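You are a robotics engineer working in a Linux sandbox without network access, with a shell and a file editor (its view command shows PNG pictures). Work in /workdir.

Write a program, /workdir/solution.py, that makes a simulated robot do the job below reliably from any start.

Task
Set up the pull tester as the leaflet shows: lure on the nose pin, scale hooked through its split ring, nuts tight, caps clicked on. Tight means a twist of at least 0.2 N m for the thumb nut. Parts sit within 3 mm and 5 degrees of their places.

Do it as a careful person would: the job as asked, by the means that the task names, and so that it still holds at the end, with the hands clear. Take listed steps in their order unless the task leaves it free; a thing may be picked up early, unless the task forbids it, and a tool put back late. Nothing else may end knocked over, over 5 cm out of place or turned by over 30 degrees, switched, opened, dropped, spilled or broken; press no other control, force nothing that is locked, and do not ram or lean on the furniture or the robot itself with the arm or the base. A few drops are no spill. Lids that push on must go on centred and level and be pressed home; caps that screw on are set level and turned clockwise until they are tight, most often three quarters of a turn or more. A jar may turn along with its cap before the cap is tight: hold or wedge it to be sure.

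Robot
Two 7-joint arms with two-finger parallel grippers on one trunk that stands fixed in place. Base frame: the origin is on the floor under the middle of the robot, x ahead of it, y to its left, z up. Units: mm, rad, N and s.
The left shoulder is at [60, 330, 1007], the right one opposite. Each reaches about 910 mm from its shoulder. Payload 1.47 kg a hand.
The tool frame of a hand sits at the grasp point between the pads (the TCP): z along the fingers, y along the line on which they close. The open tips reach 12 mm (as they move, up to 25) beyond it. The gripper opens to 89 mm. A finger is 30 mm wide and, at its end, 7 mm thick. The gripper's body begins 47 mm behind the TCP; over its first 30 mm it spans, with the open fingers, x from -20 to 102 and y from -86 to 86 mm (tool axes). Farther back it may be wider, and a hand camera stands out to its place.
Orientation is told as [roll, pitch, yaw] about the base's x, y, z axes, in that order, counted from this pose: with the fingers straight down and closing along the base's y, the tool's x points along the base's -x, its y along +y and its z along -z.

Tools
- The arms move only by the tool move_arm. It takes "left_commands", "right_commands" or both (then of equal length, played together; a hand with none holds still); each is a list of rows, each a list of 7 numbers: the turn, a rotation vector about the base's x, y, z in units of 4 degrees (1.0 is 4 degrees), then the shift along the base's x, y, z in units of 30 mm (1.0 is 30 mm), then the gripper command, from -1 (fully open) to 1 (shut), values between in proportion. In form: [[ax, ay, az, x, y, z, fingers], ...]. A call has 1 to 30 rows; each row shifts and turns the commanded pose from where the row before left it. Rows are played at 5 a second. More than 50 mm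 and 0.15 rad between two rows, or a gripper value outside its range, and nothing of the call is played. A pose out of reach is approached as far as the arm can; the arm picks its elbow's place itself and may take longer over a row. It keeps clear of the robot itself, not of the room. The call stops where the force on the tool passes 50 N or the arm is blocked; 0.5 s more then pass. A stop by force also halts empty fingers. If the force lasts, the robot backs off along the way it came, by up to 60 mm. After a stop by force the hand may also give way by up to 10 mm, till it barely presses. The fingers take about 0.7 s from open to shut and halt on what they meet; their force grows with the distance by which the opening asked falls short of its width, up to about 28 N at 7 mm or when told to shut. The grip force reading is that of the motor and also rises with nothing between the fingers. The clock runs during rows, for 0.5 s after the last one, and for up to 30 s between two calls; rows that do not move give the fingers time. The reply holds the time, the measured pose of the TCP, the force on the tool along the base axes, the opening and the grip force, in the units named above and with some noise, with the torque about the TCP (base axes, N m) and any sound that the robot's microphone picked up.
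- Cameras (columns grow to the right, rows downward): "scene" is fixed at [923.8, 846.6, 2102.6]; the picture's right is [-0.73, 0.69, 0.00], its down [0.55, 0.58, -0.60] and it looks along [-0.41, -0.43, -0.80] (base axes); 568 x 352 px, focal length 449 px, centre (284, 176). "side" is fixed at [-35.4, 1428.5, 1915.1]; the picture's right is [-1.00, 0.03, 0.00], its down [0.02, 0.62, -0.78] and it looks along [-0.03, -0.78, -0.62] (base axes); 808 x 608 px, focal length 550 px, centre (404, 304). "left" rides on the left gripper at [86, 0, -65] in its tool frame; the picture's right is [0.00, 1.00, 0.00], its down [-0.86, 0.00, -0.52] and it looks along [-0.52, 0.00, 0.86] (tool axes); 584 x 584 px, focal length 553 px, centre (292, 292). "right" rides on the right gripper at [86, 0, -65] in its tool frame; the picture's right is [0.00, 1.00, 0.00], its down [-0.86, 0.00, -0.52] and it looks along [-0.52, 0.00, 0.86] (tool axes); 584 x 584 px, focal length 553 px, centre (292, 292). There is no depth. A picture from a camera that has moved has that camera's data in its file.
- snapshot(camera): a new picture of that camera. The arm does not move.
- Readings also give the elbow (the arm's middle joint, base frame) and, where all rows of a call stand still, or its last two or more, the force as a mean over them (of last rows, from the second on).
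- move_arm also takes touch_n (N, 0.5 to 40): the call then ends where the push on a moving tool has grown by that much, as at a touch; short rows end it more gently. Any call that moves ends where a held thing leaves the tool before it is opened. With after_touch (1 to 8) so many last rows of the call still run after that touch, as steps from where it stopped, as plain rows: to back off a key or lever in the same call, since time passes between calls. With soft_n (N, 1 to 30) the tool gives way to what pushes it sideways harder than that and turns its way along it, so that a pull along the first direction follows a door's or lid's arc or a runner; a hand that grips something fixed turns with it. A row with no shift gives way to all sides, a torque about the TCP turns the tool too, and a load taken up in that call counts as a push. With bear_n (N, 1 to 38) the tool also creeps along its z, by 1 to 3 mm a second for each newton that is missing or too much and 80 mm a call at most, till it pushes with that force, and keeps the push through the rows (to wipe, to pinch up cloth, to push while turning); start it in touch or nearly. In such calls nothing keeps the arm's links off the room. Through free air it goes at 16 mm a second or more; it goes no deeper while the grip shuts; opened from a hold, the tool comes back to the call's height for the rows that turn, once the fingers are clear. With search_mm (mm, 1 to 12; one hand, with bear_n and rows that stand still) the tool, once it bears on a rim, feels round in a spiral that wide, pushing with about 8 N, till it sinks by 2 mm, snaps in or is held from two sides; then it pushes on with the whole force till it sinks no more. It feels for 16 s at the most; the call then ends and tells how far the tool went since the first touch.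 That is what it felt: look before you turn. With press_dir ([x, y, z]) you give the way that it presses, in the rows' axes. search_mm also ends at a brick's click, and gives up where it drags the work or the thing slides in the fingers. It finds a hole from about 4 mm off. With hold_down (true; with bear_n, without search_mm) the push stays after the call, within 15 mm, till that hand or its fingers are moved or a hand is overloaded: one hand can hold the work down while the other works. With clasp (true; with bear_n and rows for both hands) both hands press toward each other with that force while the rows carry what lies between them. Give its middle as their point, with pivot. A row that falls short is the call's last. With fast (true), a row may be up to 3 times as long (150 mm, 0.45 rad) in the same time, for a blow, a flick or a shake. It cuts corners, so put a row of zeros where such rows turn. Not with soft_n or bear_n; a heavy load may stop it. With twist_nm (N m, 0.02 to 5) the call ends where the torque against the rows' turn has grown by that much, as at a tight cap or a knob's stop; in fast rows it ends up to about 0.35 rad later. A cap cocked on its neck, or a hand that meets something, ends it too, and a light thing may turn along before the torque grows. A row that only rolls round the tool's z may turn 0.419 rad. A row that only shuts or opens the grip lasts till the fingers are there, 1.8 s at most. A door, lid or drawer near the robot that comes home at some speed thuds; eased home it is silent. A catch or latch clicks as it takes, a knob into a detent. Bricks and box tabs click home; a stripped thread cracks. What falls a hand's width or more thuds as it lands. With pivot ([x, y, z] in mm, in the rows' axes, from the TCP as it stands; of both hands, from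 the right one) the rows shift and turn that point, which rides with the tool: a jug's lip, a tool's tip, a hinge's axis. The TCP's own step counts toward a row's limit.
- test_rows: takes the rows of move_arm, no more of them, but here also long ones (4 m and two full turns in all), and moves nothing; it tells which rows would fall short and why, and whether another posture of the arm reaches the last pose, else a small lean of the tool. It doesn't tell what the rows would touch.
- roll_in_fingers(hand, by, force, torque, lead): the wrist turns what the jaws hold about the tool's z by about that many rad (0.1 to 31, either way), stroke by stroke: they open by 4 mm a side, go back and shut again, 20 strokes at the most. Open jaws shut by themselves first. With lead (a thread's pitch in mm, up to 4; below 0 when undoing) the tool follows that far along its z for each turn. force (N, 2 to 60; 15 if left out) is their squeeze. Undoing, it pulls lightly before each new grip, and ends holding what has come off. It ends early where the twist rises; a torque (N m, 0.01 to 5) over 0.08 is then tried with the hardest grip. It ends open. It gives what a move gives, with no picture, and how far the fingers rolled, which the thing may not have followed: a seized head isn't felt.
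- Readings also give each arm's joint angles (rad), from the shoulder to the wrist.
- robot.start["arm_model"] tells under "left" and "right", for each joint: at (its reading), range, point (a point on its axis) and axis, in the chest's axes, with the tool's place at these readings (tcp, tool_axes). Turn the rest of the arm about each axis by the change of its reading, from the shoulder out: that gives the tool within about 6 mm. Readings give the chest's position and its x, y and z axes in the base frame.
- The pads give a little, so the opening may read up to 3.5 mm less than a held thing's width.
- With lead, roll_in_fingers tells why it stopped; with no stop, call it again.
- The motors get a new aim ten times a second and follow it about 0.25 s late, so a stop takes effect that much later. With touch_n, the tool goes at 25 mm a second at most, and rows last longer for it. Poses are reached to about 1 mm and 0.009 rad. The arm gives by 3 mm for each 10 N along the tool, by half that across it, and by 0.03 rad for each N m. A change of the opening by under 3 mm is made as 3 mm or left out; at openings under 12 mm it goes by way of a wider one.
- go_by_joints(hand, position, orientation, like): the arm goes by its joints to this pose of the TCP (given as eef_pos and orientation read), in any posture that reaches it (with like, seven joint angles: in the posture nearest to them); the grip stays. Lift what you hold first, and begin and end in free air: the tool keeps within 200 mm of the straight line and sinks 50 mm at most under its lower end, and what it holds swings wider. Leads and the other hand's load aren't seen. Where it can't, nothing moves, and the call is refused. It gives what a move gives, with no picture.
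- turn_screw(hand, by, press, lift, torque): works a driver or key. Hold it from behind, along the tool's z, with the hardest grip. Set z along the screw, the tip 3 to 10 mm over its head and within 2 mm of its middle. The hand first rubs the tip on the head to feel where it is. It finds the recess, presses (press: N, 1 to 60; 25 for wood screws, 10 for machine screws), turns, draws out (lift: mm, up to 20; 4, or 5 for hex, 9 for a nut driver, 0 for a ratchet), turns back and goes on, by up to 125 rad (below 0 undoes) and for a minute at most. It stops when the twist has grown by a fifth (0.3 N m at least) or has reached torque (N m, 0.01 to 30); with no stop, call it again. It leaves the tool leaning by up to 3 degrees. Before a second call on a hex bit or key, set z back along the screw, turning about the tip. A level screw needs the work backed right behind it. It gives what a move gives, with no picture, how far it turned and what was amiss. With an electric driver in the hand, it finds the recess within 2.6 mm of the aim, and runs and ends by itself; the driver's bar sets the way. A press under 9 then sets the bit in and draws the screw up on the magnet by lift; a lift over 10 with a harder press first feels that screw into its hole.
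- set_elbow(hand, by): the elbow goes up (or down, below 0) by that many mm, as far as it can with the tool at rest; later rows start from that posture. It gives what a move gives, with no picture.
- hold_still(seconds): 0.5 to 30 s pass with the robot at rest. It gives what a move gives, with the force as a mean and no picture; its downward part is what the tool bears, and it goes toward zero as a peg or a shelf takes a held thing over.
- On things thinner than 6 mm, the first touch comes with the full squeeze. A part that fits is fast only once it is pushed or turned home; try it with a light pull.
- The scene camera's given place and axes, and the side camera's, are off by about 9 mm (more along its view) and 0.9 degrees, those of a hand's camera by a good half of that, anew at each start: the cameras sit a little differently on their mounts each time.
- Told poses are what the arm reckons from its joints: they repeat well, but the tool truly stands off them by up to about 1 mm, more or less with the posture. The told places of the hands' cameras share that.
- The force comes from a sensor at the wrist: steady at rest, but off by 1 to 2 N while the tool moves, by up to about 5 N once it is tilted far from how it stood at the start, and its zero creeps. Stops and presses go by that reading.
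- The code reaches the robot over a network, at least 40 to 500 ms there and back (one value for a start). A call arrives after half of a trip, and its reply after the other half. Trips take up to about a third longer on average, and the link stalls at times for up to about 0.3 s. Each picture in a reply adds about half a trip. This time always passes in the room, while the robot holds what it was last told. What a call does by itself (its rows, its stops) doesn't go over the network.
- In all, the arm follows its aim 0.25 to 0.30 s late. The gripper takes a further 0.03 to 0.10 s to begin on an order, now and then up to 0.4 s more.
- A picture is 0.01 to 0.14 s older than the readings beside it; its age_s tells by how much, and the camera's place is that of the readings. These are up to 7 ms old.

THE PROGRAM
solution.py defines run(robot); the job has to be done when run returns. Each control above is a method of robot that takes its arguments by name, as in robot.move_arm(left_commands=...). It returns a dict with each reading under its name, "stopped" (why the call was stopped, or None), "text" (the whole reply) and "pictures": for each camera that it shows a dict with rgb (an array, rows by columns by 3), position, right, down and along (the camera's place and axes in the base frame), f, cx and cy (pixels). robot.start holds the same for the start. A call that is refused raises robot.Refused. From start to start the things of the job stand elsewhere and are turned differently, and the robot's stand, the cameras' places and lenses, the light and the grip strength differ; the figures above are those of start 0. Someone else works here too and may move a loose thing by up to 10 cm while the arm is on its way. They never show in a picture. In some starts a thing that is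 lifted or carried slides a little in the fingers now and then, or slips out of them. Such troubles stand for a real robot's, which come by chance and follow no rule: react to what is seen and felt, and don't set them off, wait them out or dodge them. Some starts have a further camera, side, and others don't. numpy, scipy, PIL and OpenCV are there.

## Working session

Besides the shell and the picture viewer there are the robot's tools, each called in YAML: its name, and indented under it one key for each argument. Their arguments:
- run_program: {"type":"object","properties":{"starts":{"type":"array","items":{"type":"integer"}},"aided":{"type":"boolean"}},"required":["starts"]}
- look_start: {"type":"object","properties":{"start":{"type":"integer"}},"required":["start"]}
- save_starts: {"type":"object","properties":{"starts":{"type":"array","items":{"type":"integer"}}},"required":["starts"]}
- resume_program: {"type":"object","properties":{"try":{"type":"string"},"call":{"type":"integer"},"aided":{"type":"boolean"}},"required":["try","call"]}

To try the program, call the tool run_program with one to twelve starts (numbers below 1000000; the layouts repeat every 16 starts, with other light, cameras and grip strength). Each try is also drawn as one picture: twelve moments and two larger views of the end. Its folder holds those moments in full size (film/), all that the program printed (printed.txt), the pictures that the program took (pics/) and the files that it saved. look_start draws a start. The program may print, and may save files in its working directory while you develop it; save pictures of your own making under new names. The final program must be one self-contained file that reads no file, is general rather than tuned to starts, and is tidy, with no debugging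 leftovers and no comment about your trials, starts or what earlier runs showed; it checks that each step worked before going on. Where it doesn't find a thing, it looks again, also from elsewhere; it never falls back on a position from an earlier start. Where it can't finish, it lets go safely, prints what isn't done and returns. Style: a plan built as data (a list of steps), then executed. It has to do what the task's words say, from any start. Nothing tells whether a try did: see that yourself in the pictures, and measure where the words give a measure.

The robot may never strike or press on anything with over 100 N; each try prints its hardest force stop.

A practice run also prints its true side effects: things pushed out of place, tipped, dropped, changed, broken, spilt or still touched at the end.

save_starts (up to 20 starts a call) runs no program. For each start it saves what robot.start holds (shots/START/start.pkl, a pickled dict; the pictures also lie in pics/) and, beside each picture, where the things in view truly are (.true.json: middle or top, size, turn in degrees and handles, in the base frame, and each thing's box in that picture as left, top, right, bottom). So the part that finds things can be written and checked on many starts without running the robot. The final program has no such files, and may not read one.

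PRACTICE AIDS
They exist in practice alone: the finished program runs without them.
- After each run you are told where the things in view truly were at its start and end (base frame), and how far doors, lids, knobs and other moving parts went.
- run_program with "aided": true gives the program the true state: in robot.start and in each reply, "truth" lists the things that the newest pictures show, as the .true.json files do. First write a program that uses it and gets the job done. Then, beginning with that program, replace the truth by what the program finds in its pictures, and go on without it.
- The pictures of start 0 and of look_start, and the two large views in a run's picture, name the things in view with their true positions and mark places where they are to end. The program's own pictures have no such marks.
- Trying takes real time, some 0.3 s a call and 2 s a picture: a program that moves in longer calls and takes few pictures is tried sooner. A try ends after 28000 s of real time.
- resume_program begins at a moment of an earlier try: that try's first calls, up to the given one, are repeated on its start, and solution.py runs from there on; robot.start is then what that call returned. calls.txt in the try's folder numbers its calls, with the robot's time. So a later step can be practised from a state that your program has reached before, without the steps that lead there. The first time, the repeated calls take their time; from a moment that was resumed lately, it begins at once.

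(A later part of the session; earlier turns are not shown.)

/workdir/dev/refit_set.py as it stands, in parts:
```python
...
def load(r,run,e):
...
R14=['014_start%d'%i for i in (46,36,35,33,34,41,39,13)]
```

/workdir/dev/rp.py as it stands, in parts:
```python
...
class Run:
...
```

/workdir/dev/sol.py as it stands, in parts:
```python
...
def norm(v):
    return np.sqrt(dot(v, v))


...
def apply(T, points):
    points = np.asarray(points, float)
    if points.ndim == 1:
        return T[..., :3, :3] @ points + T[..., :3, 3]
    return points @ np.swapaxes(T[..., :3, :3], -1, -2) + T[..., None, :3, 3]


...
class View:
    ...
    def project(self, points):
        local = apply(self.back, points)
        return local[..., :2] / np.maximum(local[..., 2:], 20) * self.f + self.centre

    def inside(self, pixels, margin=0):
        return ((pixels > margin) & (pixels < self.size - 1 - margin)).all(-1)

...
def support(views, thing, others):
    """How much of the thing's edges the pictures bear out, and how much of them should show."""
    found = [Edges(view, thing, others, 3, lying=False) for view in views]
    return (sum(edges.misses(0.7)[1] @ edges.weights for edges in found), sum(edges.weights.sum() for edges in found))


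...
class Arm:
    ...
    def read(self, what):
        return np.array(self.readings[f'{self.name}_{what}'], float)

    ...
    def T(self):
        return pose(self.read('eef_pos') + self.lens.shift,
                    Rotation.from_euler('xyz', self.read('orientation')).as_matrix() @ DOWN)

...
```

```bash
cd /workdir; cut -c1-170 runs/008_start5/printed.txt | head -50; for r in 014_start33 014_start34 014_start35 014_start36 014_start41 014_start46; do echo $r; python3 - <<EOF
import re
L=open('/workdir/runs/$r/mycalls.txt').read().split('\n')
N=[int(l.split()[0]) for l in open('/workdir/runs/$r/mylog.txt') if ' test ' in l]
for n in N:
    S=[l for l in L if l and n-15<int(l.split()[0])<=n-2]
    print(' ',[float(re.search(r'M\[[^,]*, [^,]*, ([^\]]*)\]',l).group(1)) for l in S])
EOF
done
```

```text
  dt 3.5 
cradle grip 9.8 [705.4, 374.9, 774.9] [0.0, 0.0, -3.138] F [0.6, 0.1, 0.0] M [-0.03, 0.06, 0.01] w 56.0 27.7 left joints allow a turn about the tool's z of: [3.316, -3.49
cradle up 12.1 [704.5, 375.2, 898.0] [0.0, 0.0, -3.138] F [0.3, 0.0, -1.1] M [0.01, 0.04, 0.0] w 56.0 28.3 left joints allow a turn about the tool's z of: [3.316, -3.491]
  dt 2.2 
cradle hover 16.4 [705.3, 198.1, 844.1] [0.0, 0.0, 3.14] F [0.5, 0.3, -1.3] M [-0.04, 0.07, 0.0] w 56.0 27.8 left joints allow a turn about the tool's z of: [3.491, -3.14
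dict_keys(['stopped', 'text', 'taken', 'truth', 'pictures']) taken
cradle touch 18.4 [705.5, 198.3, 839.0] [0.0, -0.002, 3.14] F [0.6, 0.1, -0.2] M [-0.01, 0.11, -0.01] w 56.0 27.7 left joints allow a turn about the tool's z of: [3.665, 
cradle search 26.7 [706.1, 200.8, 788.8] [0.0, 0.005, 3.137] F [0.1, 0.2, 0.2] M [-0.06, 0.0, 0.0] w 56.0 28.1 left joints allow a turn about the tool's z of: [3.665, -3.
cradle touch2 28.1 [706.0, 200.7, 788.8] [0.0, 0.005, 3.137] F [0.1, 0.1, 0.1] M [-0.03, 0.03, -0.01] w 56.0 27.9 left joints allow a turn about the tool's z of: [3.665, 
  dt 2.9 
lure grip 40.9 [599.4, 215.1, 780.8] [-0.002, 0.005, 1.571] F [0.5, 0.2, -0.3] M [-0.02, 0.08, 0.0] w 27.7 28.0 left joints allow a turn about the tool's z of: [2.269, -5
lure up 42.4 [600.2, 215.2, 899.0] [0.0, -0.002, 1.578] F [0.5, 0.4, -0.5] M [-0.07, 0.08, 0.0] w 27.7 27.8 left joints allow a turn about the tool's z of: [1.745, -5.061
  dt 1.8 
lure hover 45.6 [705.3, 199.8, 850.2] [-0.002, 0.0, 1.569] F [0.6, 0.5, 0.1] M [-0.07, 0.09, 0.0] w 27.7 27.8 left joints allow a turn about the tool's z of: [1.92, -4.71
lure touch 49.2 [705.4, 199.7, 806.3] [0.0, -0.002, 1.569] F [0.5, 0.2, 0.2] M [-0.01, 0.08, 0.0] w 27.7 27.9 left joints allow a turn about the tool's z of: [1.92, -4.88
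  dt 2.7 
bridge grip 61.2 [690.4, 306.3, 793.9] [0.002, -0.002, 3.14] F [0.3, 0.3, -0.1] M [0.0, 0.05, 0.01] w 22.1 27.9 left joints allow a turn about the tool's z of: [3.491, -3
bridge up 63.5 [689.8, 306.0, 899.0] [-0.003, 0.002, -3.133] F [0.3, 0.4, -0.4] M [-0.05, 0.05, 0.01] w 22.1 28.4 left joints allow a turn about the tool's z of: [3.316, 
  dt 2.2 
bridge hover 67.5 [705.6, 197.8, 865.7] [-0.001, 0.0, 3.14] F [0.4, 0.4, -1.0] M [-0.04, 0.06, 0.0] w 22.1 27.7 left joints allow a turn about the tool's z of: [3.491, -3
bridge touch 69.9 [705.7, 198.4, 857.9] [-0.001, 0.0, 3.14] F [0.5, -0.1, 0.1] M [0.01, 0.12, -0.01] w 22.1 27.6 left joints allow a turn about the tool's z of: [3.491, -
bridge search 77.4 [705.2, 201.1, 820.1] [0.009, 0.0, -3.134] F [0.1, 0.3, -0.1] M [-0.04, 0.15, 0.0] w 22.1 28.2 left joints allow a turn about the tool's z of: [3.665, 
bridge touch2 78.9 [705.2, 201.0, 819.8] [0.008, 0.0, -3.138] F [0.0, 0.3, -0.5] M [-0.04, 0.01, 0.0] w 22.1 27.8 left joints allow a turn about the tool's z of: [3.665, 
  dt 2.6 
nut grip 91.8 [621.3, 347.0, 777.4] [-0.002, 0.005, -3.138] F [0.4, 0.5, -0.4] M [-0.09, 0.08, 0.0] w 25.2 28.0 left joints allow a turn about the tool's z of: [3.665, -3
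nut up 93.6 [621.1, 347.1, 900.4] [-0.002, 0.0, -3.138] F [0.3, 0.1, -0.5] M [-0.01, 0.04, -0.01] w 25.2 27.1 left joints allow a turn about the tool's z of: [3.142, -3.6
  dt 1.4 
nut hover 96.5 [672.9, 201.3, 848.9] [-0.002, 0.002, -3.138] F [0.3, 0.1, 0.0] M [-0.04, 0.01, 0.0] w 24.9 28.0 left joints allow a turn about the tool's z of: [3.665, -3
nut touch 98.9 [672.6, 200.4, 835.8] [0.0, 0.002, 3.136] F [0.9, 0.2, 0.3] M [0.0, 0.1, 0.0] w 24.9 27.3 left joints allow a turn about the tool's z of: [3.665, -3.142] /
turn 101.3 [672.3, 199.9, 835.6] [0.0, 0.0, 2.093] F [-1.4, 0.7, 3.0] M [0.02, 0.13, 0.02] w 24.9 28.3 left joints allow a turn about the tool's z of: [2.618, -4.189]
turn 103.3 [671.8, 199.9, 835.4] [0.0, 0.002, 1.042] F [-3.2, 0.1, 3.1] M [-0.04, 0.12, 0.03] w 24.9 27.7 left joints allow a turn about the tool's z of: [1.571, -5.236]
regrip 111.0 [673.2, 200.5, 833.5] [0.002, 0.0, -3.136] F [0.0, 1.2, 0.2] M [0.04, 0.04, -0.01] w 25.5 27.9 left joints allow a turn about the tool's z of: [3.665, -3.142
turn 113.1 [672.7, 199.3, 833.5] [0.004, 0.002, 2.094] F [-1.8, 1.5, 4.0] M [0.08, 0.17, 0.03] w 25.5 28.1 left joints allow a turn about the tool's z of: [2.618, -4.189]
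turn 115.0 [671.6, 199.3, 833.2] [0.006, 0.0, 1.045] F [-3.6, 1.0, 2.8] M [0.03, 0.03, 0.03] w 25.5 27.7 left joints allow a turn about the tool's z of: [1.571, -5.236]
regrip 122.6 [672.7, 200.1, 831.6] [-0.003, -0.002, -3.133] F [0.1, 1.5, 0.5] M [0.03, 0.03, -0.01] w 25.5 27.4 left joints allow a turn about the tool's z of: [3.665, -3
turn 124.5 [672.4, 199.6, 831.4] [-0.004, -0.002, 2.102] F [-2.1, 2.0, 4.2] M [0.02, 0.11, 0.03] w 25.5 27.8 left joints allow a turn about the tool's z of: [2.618, -4.18
turn 126.4 [672.0, 199.9, 831.1] [-0.002, -0.002, 1.049] F [-3.1, 1.4, 3.2] M [-0.03, 0.17, 0.03] w 25.5 27.7 left joints allow a turn about the tool's z of: [1.571, -5.2
regrip 134.0 [672.7, 200.5, 828.7] [0.004, 0.002, -3.131] F [0.4, 1.5, 0.1] M [0.01, 0.04, 0.01] w 24.4 27.1 left joints allow a turn about the tool's z of: [3.665, -3.14
roll 174.9 [671.9, 200.2, 827.4] [0.002, 0.0, 0.064] F [0.5, 0.4, -0.1] M [-0.06, 0.06, 0.01] w 37.5 0.1 fingers rolled: 12.497 / strokes: 5
roll 225.6 [672.0, 200.1, 827.5] [-0.002, -0.003, 0.124] F [0.8, 0.2, -0.2] M [-0.05, 0.12, 0.0] w 37.5 0.0 fingers rolled: 12.497 / strokes: 5
roll 270.0 [672.6, 200.2, 827.5] [-0.002, -0.002, 2.698] F [0.6, 0.1, -0.6] M [-0.02, 0.08, 0.0] w 38.1 0.0 fingers rolled: 6.685 / strokes: 5 / stopped: the twist at the
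roll 332.2 [672.8, 201.4, 827.3] [0.0, -0.002, -2.196] F [0.4, 0.4, -0.3] M [-0.06, 0.05, 0.0] w 38.1 0.1 fingers rolled: 4.433 / strokes: 8 / stopped: the twist at the w
014_start33
  [0.01, 0.02, 0.02, 0.08, 0.25, 0.2, 0.16, 0.12, 0.04, 0.19, 0.4, 0.27, 0.31]
  [-0.01, -0.01, -0.01, -0.03, 0.06, -0.11, 0.12, 0.34, 0.29, 0.21, 0.2, 0.15, 0.09]
014_start34
  [0.01, 0.01, 0.01, 0.01, 0.13, 0.04, 0.13, 0.34, 0.28, 0.23, 0.19, 0.15, 0.12]
  [-0.01, -0.01, -0.01, 0.01, 0.19, 0.08, 0.07, 0.01, 0.19, 0.28, 0.27, 0.24, 0.21]
014_start35
  [-0.02, -0.03, -0.01, -0.03, 0.12, 0.1, 0.01, 0.06, 0.22, 0.27, 0.17, 0.24, 0.1]
  [0.01, 0.0, 0.01, 0.04, 0.18, 0.15, 0.16, 0.08, 0.01, 0.14, 0.33, 0.31, 0.24]
014_start36
  [0.0, 0.0, -0.01, -0.02, 0.06, 0.23, 0.17, 0.22, 0.18, 0.1, 0.09, 0.04, -0.03]
  [0.0, 0.01, 0.0, 0.02, 0.2, 0.15, 0.1, 0.05, -0.03, 0.11, 0.32, 0.25, 0.21]
014_start41
  [0.01, 0.01, 0.01, 0.06, 0.2, 0.15, 0.11, 0.01, 0.21, 0.37, 0.3, 0.26, 0.23]
  [-0.01, 0.0, 0.01, -0.06, -0.03, 0.21, 0.31, 0.23, 0.18, 0.13, 0.13, 0.1, 0.06]
014_start46
  [0.0, 0.0, 0.0, -0.04, 0.21, 0.18, 0.25, 0.18, 0.14, 0.08, 0.03, -0.01, 0.21]
  [0.01, 0.01, 0.01, -0.02, -0.12, 0.16, 0.33, 0.26, 0.21, 0.14, 0.12, 0.07, 0.02]
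```

```bash
cd /workdir; ./dev/x 500 <<'EOF'
from refit_set import *
for run in R14:
    r=Run(run,700 if run=='014_start39' else 10**9); S=[]; last=None
    for e in r.E:
        if e['what'] not in('refit',) or e['state']['n']==last: continue
        last=e['state']['n']; j,V=load(r,run,e); bed=j.room.bed
        seen=np.mean([v.inside(v.project(apply(bed.T,bed.shape.skin))).mean() for v in V])
        if seen<.1: continue
        b,d=support(V,bed,j.room.things); x=[t for t in D.truth if t['name']=='pull tester bed']
        err=norm((x[0]['centre']-bed.T[:3,3])[:2]) if x else -1
        S.append((round(b/d,2),int(d),round(err),last))
    print(run,sorted(S)[:7] if run!='014_start39' else S[:22])
EOF
```

```text
014_start46 [(np.float64(0.46), 97, 0, 88), (np.float64(0.56), 560, 1, 113), (np.float64(0.57), 472, 1, 205), (np.float64(0.58), 745, 1, 236), (np.float64(0.59), 222, 2, 799), (np.float64(0.62), 507, 1, 938), (np.float64(0.64), 519, 1, 911)]
014_start36 [(np.float64(0.51), 242, 1, 155), (np.float64(0.53), 195, 1, 253), (np.float64(0.57), 93, 0, 652), (np.float64(0.59), 537, 1, 902), (np.float64(0.6), 656, 1, 85), (np.float64(0.62), 381, 1, 382), (np.float64(0.62), 755, 0, 181)]
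014_start35 [(np.float64(0.5), 82, 1, 839), (np.float64(0.53), 172, 0, 79), (np.float64(0.55), 146, 1, 174), (np.float64(0.58), 226, 0, 874), (np.float64(0.6), 172, 1, 703), (np.float64(0.64), 400, 0, 651), (np.float64(0.64), 418, 1, 600)]
014_start33 [(np.float64(0.47), 79, 1, 702), (np.float64(0.58), 477, 1, 567), (np.float64(0.61), 404, 1, 501), (np.float64(0.61), 641, 1, 598), (np.float64(0.62), 398, 1, 636), (np.float64(0.62), 444, 1, 533), (np.float64(0.63), 486, 1, 696)]
014_start34 [(np.float64(0.5), 121, 0, 738), (np.float64(0.62), 625, 0, 85), (np.float64(0.63), 281, 0, 773), (np.float64(0.64), 741, 0, 286), (np.float64(0.65), 337, 1, 666), (np.float64(0.66), 374, 0, 543), (np.float64(0.66), 465, 0, 766)]
014_start41 [(np.float64(0.47), 144, 1, 652), (np.float64(0.53), 661, 0, 121), (np.float64(0.54), 130, 2, 553), (np.float64(0.61), 291, 2, 684), (np.float64(0.61), 466, 1, 646), (np.float64(0.62), 566, 0, 87), (np.float64(0.63), 467, 1, 678)]
014_start39 [(np.float64(0.65), 586, 0, 87), (np.float64(0.71), 670, 0, 118), (np.float64(0.67), 265, 0, 124), (np.float64(0.68), 491, 0, 149), (np.float64(0.66), 806, 1, 182), (np.float64(0.26), 531, 22, 238), (np.float64(0.23), 769, 21, 255), (np.float64(0.21), 767, 22, 272), (np.float64(0.3), 532, 22, 289), (np.float64(0.24), 502, 22, 295), (np.float64(0.22), 763, 22, 312), (np.float64(0.27), 524, 22, 329), (np.float64(0.23), 482, 22, 335), (np.float64(0.19), 584, 22, 350), (np.float64(0.19), 695, 23, 367), (np.float64(0.2), 574, 22, 373), (np.float64(0.26), 491, 22, 388), (np.float64(0.2), 671, 22, 405), (np.float64(0.25), 478, 23, 422), (np.float64(0.13), 796, 22, 442), (np.float64(0.11), 565, 24, 459), (np.float64(0.12), 636, 23, 476)]
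014_start13 [(np.float64(0.44), 87, 1, 395), (np.float64(0.44), 166, 1, 447), (np.float64(0.45), 160, 2, 377), (np.float64(0.46), 92, 1, 351), (np.float64(0.49), 100, 1, 333), (np.float64(0.5), 103, 2, 468), (np.float64(0.5), 185, 1, 307)]
```

```bash
cd /workdir; ls; wc -l src/*; ls runs | tail -20
```

```text
data
dev
pics
runs
shots
solution.py
src
start0
tab.py
   273 src/a_geom.py
    62 src/b2_hand.py
   195 src/b_parts.py
   206 src/c_vision.py
   410 src/d_search.py
   188 src/e_arm.py
   269 src/f_plan.py
   465 src/g_job.py
  2068 total
010_start0
011_start0
011_start11
011_start13
011_start8
012_start0
013_start0
013_start11
013_start12
013_start14
013_start5
013_start8
014_start13
014_start33
014_start34
014_start35
014_start36
014_start39
014_start41
014_start46
```

```bash
cd /workdir; cat src/g_job.py
```

```text
# ---------------------------------------------------------------------------
# The job
# ---------------------------------------------------------------------------

class Step:
    """One picture of the leaflet: a part, and its place in the bed's frame.

    entry: how high over its place the part can first touch what it goes onto;
    feel: whether it is felt into its holes;
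    lead_in: (shift along y, height over the entry, tilt about x) for a part that goes in with one corner first;
    onto: the earlier steps whose parts a mishap may put out of place before this one is on;
    mates: (earlier step, point) pairs, for a part that goes onto others, however those have come to sit;
    rest: how far above its place it may come to rest, till it is screwed down (by `thread` mm) or pressed home."""

    def __init__(self, name, kind, place, turn=0.0, entry=0.0, feel=True, lead_in=((0, 1.5, 0), (0, -3, 0)),
                 onto=(), mates=(), rest=0.0, thread=0.0):
        self.name, self.kind, self.place = name, kind, pose(place, rot(turn * EZ))
        self.entry, self.feel, self.lead_in, self.onto, self.mates = entry, feel, lead_in, onto, mates
        self.rest, self.thread, self.clicks = rest, thread, rest > 0 and not thread

    def way(self, side):
        """The last stretch of the part's way, as poses in the frame of its place, each with a pace."""
        lead_in = [(pose((0, side * y, self.entry + z), rot(side * tilt * EX)), SLOW) for y, z, tilt in self.lead_in]
        return lead_in + [(pose(min(self.thread + 3, self.entry - 3) * EZ), STEADY), (pose((self.thread - 1.5) * EZ), SLOW)]


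CORNER_FIRST = ((2.5, 6, 0.12), (2.5, 0, 0.12), (-2, 0, 0.12), (-2, -5, 0), (0, -10, 0))
PLAN = [
    Step('cradle', CRADLE, (0, STUD_Y, 0), entry=50),
    Step('lure', LURE, (0, 104, 21), entry=9, feel=False),
    Step('bridge', BRIDGE, (0, STUD_Y, 12), entry=38, onto=['lure']),
    Step('far nut', NUT, (STUD_X, STUD_Y, 38), entry=12, rest=8, thread=6.4),
    Step('near nut', NUT, (-STUD_X, STUD_Y, 38), entry=12, rest=8, thread=6.4),
    Step('lever', LEVER, PIVOT, turn=0.015, entry=21.5),
    Step('pivot cap', PIVOT_CAP, (*PIVOT[:2], 12), entry=10, rest=5),
    Step('scale', SCALE, (0, -51, 18.2), entry=17, feel=False, onto=['lever']),
    Step('peg cap', PEG_CAP, (0, -130.45, 31), entry=11, rest=5,
         onto=['lever', 'scale'], mates=[('lever', (PEG_X, 0, 0))]),
    Step('left post', POST, (SOCKET_X, SOCKET_YS[0] + 0.3, 0), entry=13),
    Step('right post', POST, (SOCKET_X, SOCKET_YS[1] - 0.3, 0), turn=PI, entry=13),
    Step('guard', GUARD, (SOCKET_X, 22, 14), entry=46, feel=False, lead_in=CORNER_FIRST,
         onto=['left post', 'right post'], mates=[('left post', (0, -4, 0)), ('right post', (0, -4, 0))]),
]
STEPS = {step.name: step for step in PLAN}
PLAN += [STEPS['lever'], STEPS['scale']]        # these two can still shift, so they get a last look
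SEARCH_ORDER = (CRADLE, SCALE, LEVER, BRIDGE, LURE, GUARD, POST, NUT, PEG_CAP, PIVOT_CAP)
SWEEPS = [np.array(shift, float) for shift in ((0, 0, 0), (-50, 70, -30), (30, -70, -60))]
TRIES = 25


class Job:
    def __init__(self, robot):
        readings = dict(robot.start)
        self.arms = [Arm(robot, name, readings) for name in ('left', 'right')]
        self.troubles = (Setback, robot.Refused)
        self.room, self.parts = None, {}
        self.fitted = set()         # the steps that have been seen done
        self.unseen = []            # the kinds of part that the last sweep did not find
        self.random = np.random.default_rng(0)

    # -- looking

    def ground(self, without=None):
        return Ground(self.room.table, self.room.without(without)) if self.room else Ground(TABLE_HEIGHT, [])

    def use(self, arm):
        for other in self.arms:
            if other is not arm:
                other.park(self.ground())
        return arm

    def view_from(self, arm, T):
        if arm.opening < WIDEST:
            arm.fingers(WIDEST)
        self.use(arm).travel(T, self.ground())
        return arm.look()

    def sweep(self, shift):
        """Pictures of the whole table from above."""
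        views = []
        for arm in self.arms:
            for x, y in ((620, 490), (700, 350), (620, 210), (700, 70)):
                eye = np.array([x, y * arm.side, TABLE_HEIGHT + 450]) + shift
                T = facing(eye, eye + (15, 0.1 * eye[1], -450), EX)
                if np.isfinite(arm.strain(T)):
                    views.append(self.view_from(arm, T))
        return views

    def close_views(self, target, distance, count, taken=(), arms=None, rolled=0.0, without=None):
        views = list(taken)
        for _ in range(count):
            choice = choose_view(arms or self.arms, target, distance, self.ground(), self.ground(without), views, rolled)
            views.append(self.view_from(*choice))
        return views

    def survey(self):
        """Finds board, bed and leaflet, learns how the hands' cameras sit, and finds the parts."""
        views = []
        for shift in SWEEPS:
            views += self.sweep(shift)
            found = find_board(views)
            if found is not None:
                break
        else:
            raise Setback('the board is not to be seen')
        board, bed = Thing(BOARD, found), Thing(BED, found @ pose(BED_ON_BOARD))
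        calibrate(views, [board, bed], ROUGH[:2], 1)
        for arm in self.arms:
            arm.lens.grey = board_grey([view for view in views if view.lens is arm.lens], board, bed)
        self.room = Room(board, bed)
        self.room.add_leaflet(views)
        close = []
        for arm in self.arms[::-1]:
            close += self.close_views(apply(bed.T, (0, 70 * arm.side, 5)), 245, 4, arms=[arm], rolled=3)
        calibrate(views + close, [board, bed], ROUGH + FINE, 6)
        self.room.level()
        for view in views:
            view.colours = None
        self.room.chart_table(views)
        self.gather(views)

    def missing(self):
        kinds = [step.kind for step in STEPS.values()]
        for thing in self.room.things:
            if thing.kind in kinds:
                kinds.remove(thing.kind)
        return sorted(kinds, key=SEARCH_ORDER.index)

    def gather(self, views, middle=WORKSPACE[0], half=WORKSPACE[1], phantoms=()):
        """Adds the missing parts that these views show, but none where a phantom was taken for one."""
        for kind in self.missing():
            thing = Search(kind, views, self.room, self.room.things + list(phantoms)).find(middle, half)
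            if thing:
                self.room.things.append(thing)

    def refit_bed(self, views):
        """Follows the bed, which stands loose, and the parts on it."""
        bed = self.room.bed
        if np.mean([view.inside(view.project(apply(bed.T, bed.shape.skin))).mean() for view in views]) < 0.1:
            return
        for _ in range(8):
            before = bed.T
            fit(views, {bed: [0.8, 0.8, 0.1, 1e-4, 1e-4, 0.005]}, self.room.things, ROUGH + FINE)
            for thing in self.room.things:
                if thing.home is not None:
                    thing.T = bed.T @ thing.home
            if norm(offset(before, bed.T) * (1, 1, 1, 0, 0, 150)) < 1:
                break

    def refit(self, thing, views, middle, half):
        """Brings a part's pose up to date, and tells whether the views show it."""
        level = math.inf if thing.home is None else thing.home[2, 3] + 1
        search = Search(thing.kind, views, self.room, self.room.without(thing), level)
        found = search.find(middle, half, [thing.T] if search.weigh(thing.T)[2] > 0.3 else [])
        if found:
            thing.T, thing.views = found.T, views
        self.found = found
        return bool(found)

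    def inspect(self, thing):
        """Looks closely at a part and at what lies round it; a part that is no longer there is forgotten."""
        middle, distance = thing.middle, max(205, 2.5 * norm(thing.shape.hull - thing.kind.middle).max())
        views = self.close_views(middle, distance, 2, without=thing)
        self.refit_bed(views)
        if not self.refit(thing, views, middle, (50, 50)):
            views = self.close_views(middle, 330, 1, views, without=thing)
            if not self.refit(thing, views, middle, (150, 150)):
                self.room.things.remove(thing)
            return False
        for other in self.room.loose():
            if other is not thing and norm(other.middle - middle) < 130 + other.shape.radius:
                self.recheck(other, views)
        self.gather(views, middle, (170, 170))
        return norm(thing.middle - middle) < 45

    def recheck(self, thing, views):
        """Forgets a part if these views show its spot, and not the part."""
        search = Search(thing.kind, views, self.room, self.room.without(thing))
        if search.weigh(thing.T)[2] > 0.7:
            again = search.sharpen(thing.T, ROUGH + FINE, thing.kind.leaning(thing.T) < 0.04)
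            if not search.likely(again):
                self.room.things.remove(thing)
            elif not thing.views:
                thing.T = again.T

    def locate(self, step):
        """The part for this step, seen closely just now."""
        sweeps, phantoms = SWEEPS[1:] + SWEEPS, []
        for _ in range(12):
            if self.parts.get(step.name) not in self.room.things:
                goal = apply(self.room.bed.T, step.place[:3, 3])
                self.parts[step.name] = min((thing for thing in self.room.loose() if thing.kind is step.kind),
                                            key=lambda thing: norm(thing.middle - goal), default=None)
            thing = self.parts[step.name]
            if sweeps and (not thing or any(kind not in self.unseen for kind in self.missing())):
                self.gather(self.sweep(sweeps.pop(0)), phantoms=phantoms[1:])
                self.unseen = self.missing()
            elif thing and self.inspect(thing):
                return thing
            elif thing and thing not in self.room.things:
                phantoms.append(thing)
        raise Impasse(f'the {step.kind.name} is not to be found')

    def check_load(self, arm):
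        """Sees where the bed is, and how the part sits in the fingers."""
        view, thing = arm.look(), arm.held
        thing.T = view.tool @ arm.grip
        thing.T = find_in_hand(view, thing, self.room.without(thing))
        self.refit_bed([view])
        arm.grip = inv(view.tool) @ thing.T
        thing.T = arm.T @ arm.grip

    # -- places

    def place(self, step, T=None):
        """Where the part is to end; of its turns that are all the same, the one nearest to T."""
        goal = self.room.bed.T @ step.place
        if step.mates:
            meant = np.array([apply(self.room.bed.T @ STEPS[name].place, point) for name, point in step.mates])
            actual = np.array([apply(self.parts[name].T, point) for name, point in step.mates])
            if len(meant) > 1:
                goal = turned(goal, swing(meant[1] - meant[0], actual[1] - actual[0]) * EZ, goal[:3, 3])
            goal = shifted(goal, (actual - meant).mean(0) * (1, 1, 0))
        if T is None:
            return goal
        if step.kind.round:
            D = inv(goal) @ T
            return goal @ pose(R=rot(math.atan2(D[1, 0] - D[0, 1], D[0, 0] + D[1, 1]) * EZ))
        return max(goal @ step.kind.spins, key=lambda spun: (spun * T)[:3, :3].sum())

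    def sits(self, thing, step, proud=0.0, slack=1.0):
        """Whether the part is in its place, or at most so many mm above it."""
        goal, centre = self.place(step, thing.T), (thing.shape.hull.max(0) + thing.shape.hull.min(0)) / 2
        shift = apply(thing.T, centre) - apply(goal, centre)
        turn = offset(goal, thing.T)[3:] * ((1, 0.4, 1) if thing.kind is LURE else 1)
        return norm(shift[:2]) < 2.3 * slack and -4 < shift[2] < proud + 1.5 * slack and norm(turn) < 0.07 * slack

    # -- handling

    def rise(self, arm):
        clear = shifted(arm.T, 25 * (EZ if arm.held else approach(arm.T)))
        arm.move((clear, STEADY), (arm.above(clear, self.room.table), QUICK / 2))

    def descend(self, arm, T, height):
        """Goes over a pose of the tool, and down to this height above it."""
        hover = arm.raised(T, height)
        self.use(arm).travel(arm.above(hover, self.room.table), self.ground(arm.held))
        arm.move((hover, QUICK), touch_n=6)

    def pick(self, thing, carry):
        arm, thing.T = carry.arm, carry.start
        relative = inv(carry.start) @ carry.tool
        tips = apply(carry.tool, hand_outline(carry.width, carry.width)[:16])[:, 2].min()
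        self.descend(arm, shifted(carry.tool, 20 * approach(carry.tool)),
                     max(apply(thing.T, thing.shape.hull)[:, 2].max() - tips, 10))
        view = arm.look()
        if not confirm(thing, view, self.room):
            raise Setback(f'the {thing.kind.name} is no longer where it was')
        tool = thing.T @ relative
        if np.ptp(apply(thing.T, thing.shape.hull)[:, 2]) < 5:
            tool = shifted(tool, -EZ)       # so that the fingertips brush the ground as they shut
        arm.fingers(carry.width + 2 * SLACK)
        arm.follow([(shifted(tool, 20 * approach(tool)), STEADY), (shifted(tool, 4 * approach(tool)), STEADY),
                    (tool, SLOW)], touch_n=5)
        if norm(arm.T[:3, 3] - tool[:3, 3]) > 2.5:
            raise Miss(f'the fingers did not get round the {thing.kind.name}')
        arm.fingers(0)
        if not -4 < arm.read('gripper_width') - carry.width < 2.5:
            arm.fingers(carry.width + 2 * SLACK)
            raise Miss(f'the fingers did not close on the {thing.kind.name}')
        slid = offset(np.eye(4), inv(arm.T) @ thing.T @ carry.grasp) * (1, 0, 1, 0, 1, 0)
        arm.held, arm.grip = thing, stepped(np.eye(4), slid) @ inv(carry.grasp)

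    def let_go(self, arm, width):
        arm.held = None
        arm.fingers(width + 2 * SLACK)

    def set_down(self, arm, T):
        self.descend(arm, T @ inv(arm.grip), 20)
        self.check_load(arm)
        tool = T @ inv(arm.grip)
        arm.follow([(shifted(tool, 15 * EZ), STEADY), (shifted(tool, 4 * EZ), STEADY), (shifted(tool, -3 * EZ), SLOW)],
                   touch_n=3)
        if arm.T[2, 3] > tool[2, 3] + 6:
            raise Setback(f'something lies where the {arm.held.kind.name} was to be set down')

    def seat(self, arm, step, end):
        thing = arm.held
        self.descend(arm, end @ inv(arm.grip), step.entry + 8)
        for attempt in range(4):
            self.check_load(arm)
            aside = 0.5 * attempt * self.random.normal(size=3) * (1, 1, 0)
            place, tool = (shifted(T, aside) for T in (self.place(step), self.place(step, thing.T) @ inv(arm.grip)))
            far_off = norm(arm.T[:2, 3] - tool[:2, 3]) > 5
            arm.move((shifted(tool, (step.entry + 5) * EZ), STEADY), touch_n=6)
            if far_off:
                continue
            arm.follow([(place @ T @ inv(place) @ tool, pace) for T, pace in step.way((-1) ** attempt)], touch_n=4)
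            if step.feel and arm.T[2, 3] > tool[2, 3] + max(step.rest - 1, 1):
                arm.stay(3, bear_n=8, search_mm=4, press_dir=[0, 0, -1])
            arm.stay()
            self.check_load(arm)
            if self.sits(thing, step, step.rest, 1.4) or arm.snapped:
                return
            arm.move((shifted(arm.T, (tool[2, 3] + step.entry + 8 - arm.T[2, 3]) * EZ), STEADY))
        raise Setback(f'the {step.name} does not go into its place')

    def plan(self, thing, step, doubt, focuses):
        """A carry toward the part's place; the more doubt there is, the more it may differ from the last one."""
        grasps = Grasps(step.kind)
        goal = Station(self.arms, step.kind, self.place(step), self.ground(thing), step.entry + 8)
        return plan_carry(self.arms, thing, goal, self.room, norm(grasps.spot[:, :2]) / 12 * step.feel,
                          doubt * self.random.random((len(self.arms), len(grasps.T))),
                          [focus + doubt * self.random.normal(size=2) * (15, 50) for focus in focuses])

    def bring(self, thing, step, doubt):
        """Carries the part to its place, or to the next stopover on the way there. A cap is pushed home at once."""
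        carry = self.plan(thing, step, doubt, FOCUSES)
        arm, arm.snapped = carry.arm, False
        try:
            self.pick(thing, carry)
            self.rise(arm)
            if not carry.last:
                self.set_down(arm, carry.end)
            else:
                self.seat(arm, step, carry.end)
                if step.clicks and not arm.snapped:
                    arm.follow([(shifted(arm.T, -14 * EZ), SLOW)], touch_n=12)
        except self.troubles:
            self.put_back(arm, carry.start)
            raise
        finally:
            self.let_go(arm, carry.width)
            self.rise(arm)
            thing.caught = thing.fast = step.clicks and arm.snapped

    def put_back(self, arm, T):
        """Sets down what the hand holds where it came from, or failing that, on what is under it."""
        try:
            if arm.held:
                self.rise(arm)
                self.set_down(arm, T)
        except self.troubles:
            if arm.held:
                arm.follow([(shifted(arm.T, (self.room.table - arm.T[2, 3]) * EZ), STEADY)], touch_n=4)

    def slide(self, thing, step, doubt):
        """Puts a fitted part that has shifted back in its place, without lifting it."""
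        carry = self.plan(thing, step, doubt, [])
        arm = carry.arm
        try:
            self.pick(thing, carry)
            tool = self.place(step, thing.T) @ inv(arm.grip)
            arm.follow([(shifted(tool, (arm.T[2, 3] - tool[2, 3]) * EZ), SLOW)], touch_n=4)
        finally:
            self.let_go(arm, carry.width)
            self.rise(arm)

    def shove(self, thing):
        """Pushes a part that can't be gripped where it lies out into the open."""
        arm, (first, last) = choose_shove(self.arms, thing, self.room, self.random)
        self.descend(arm, first, 45)
        try:
            arm.fingers(0)
            arm.follow([(first, STEADY)], touch_n=4)
            arm.follow([(shifted(last, (arm.T[2, 3] - first[2, 3]) * EZ), STEADY)], touch_n=5)
        finally:
            self.rise(arm)

    def screw(self, nut, step):
        """Turns the nut down till it resists, and on till the fingers only slip over its flats."""
        place = self.place(step)
        twister = Twister(self.arms, place, self.ground(nut))
        arm, turned_by, resisted = twister.arm, 0, False
        due = (nut.T[2, 3] - place[2, 3] + 1) / PITCH * 2 * PI + 3.5
        self.descend(arm, twister.tool(0), 35)
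        try:
            arm.fingers(twister.width + 2 * SLACK)
            arm.move((twister.tool(0), STEADY), touch_n=6)
            nut.caught = True
            while turned_by < (step.thread / PITCH + 4) * 2 * PI:
                angle, stopped = twister.stroke(2 * TIGHT if resisted else TIGHT)
                turned_by += max(angle, 1.5)
                if stopped and not resisted:
                    due, resisted = turned_by + 3.5, True
                if turned_by > due:
                    if twister.test() > TIGHT:
                        nut.fast = True
                        return
                    due, resisted = turned_by + 2 * PI, False
            raise Setback(f'the {step.name} does not get tight')
        finally:
            self.let_go(arm, twister.width)
            self.rise(arm)

    def press(self, cap, step):
        """Pushes a cap home with the ends of the shut fingers. One that takes a second push silently was home before."""
        top = apply(cap.T, cap.shape.hull[:, 2].max() * EZ)
        cost, arm, (tool,) = rate_pushes(self.arms, top[None], [self.ground(cap)])
        if np.isinf(cost):
            raise Setback(f'no hand can press the {step.name}')
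        self.descend(arm, tool, 20)
        try:
            arm.snapped = False
            arm.fingers(0)
            arm.follow([(shifted(tool, 4 * EZ), STEADY), (shifted(tool, -6 * EZ), SLOW)], touch_n=4)
            arm.stay(12, bear_n=26, press_dir=[0, 0, -1])
        finally:
            self.rise(arm)
        cap.caught, cap.fast = True, arm.snapped or cap.caught

    def carry_out(self, step):
        """Looks at the step's part and does the next thing that it needs, till a look shows that it needs nothing."""
        doubt, misses, shaken = 0, 0, False
        for _ in range(TRIES):
            try:
                thing = self.locate(step)
                if norm(thing.middle - apply(self.place(step), step.kind.middle)) > 15:
                    thing.home, thing.caught, thing.fast = None, False, False
                if thing.caught or self.sits(thing, step, step.rest):
                    if thing.fast or not step.rest:
                        thing.home = inv(self.room.bed.T) @ thing.T
                        self.fitted.add(step.name)
                        return
                    (self.press if step.clicks else self.screw)(thing, step)
                elif step.name in self.fitted and self.sits(thing, step, slack=6):
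                    self.slide(thing, step, doubt)
                elif shaken and step.onto:
                    for name in step.onto:
                        self.carry_out(STEPS[name])
                elif misses == 2:
                    self.shove(thing)
                else:
                    thing.home = None
                    self.bring(thing, step, doubt)
                misses, shaken = 0, False
            except self.troubles as trouble:
                print(f'{step.name}: {trouble}')
                doubt = min(doubt + (not isinstance(trouble, Slip)), 3)
                misses = misses + 1 if isinstance(trouble, Miss) else 0
                shaken = not misses
        raise Impasse(f'the {step.name} could not be fitted')

    def finish(self):
        """Takes the hands away."""
        for arm in self.arms:
            try:
                arm.park(self.ground())
            except self.troubles as trouble:
                print(f'The {arm.name} hand is not parked: {trouble}')


def run(robot):
    job, left = Job(robot), list(PLAN)
    try:
        job.survey()
        while left:
            job.carry_out(left[0])
            left.pop(0)
    except (Impasse, *job.troubles) as reason:
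        print(f'Stopped: {reason}.')
    job.finish()
    print('Not done: ' + ', '.join(step.name for step in left) if left else 'The pull tester is set up.')
```

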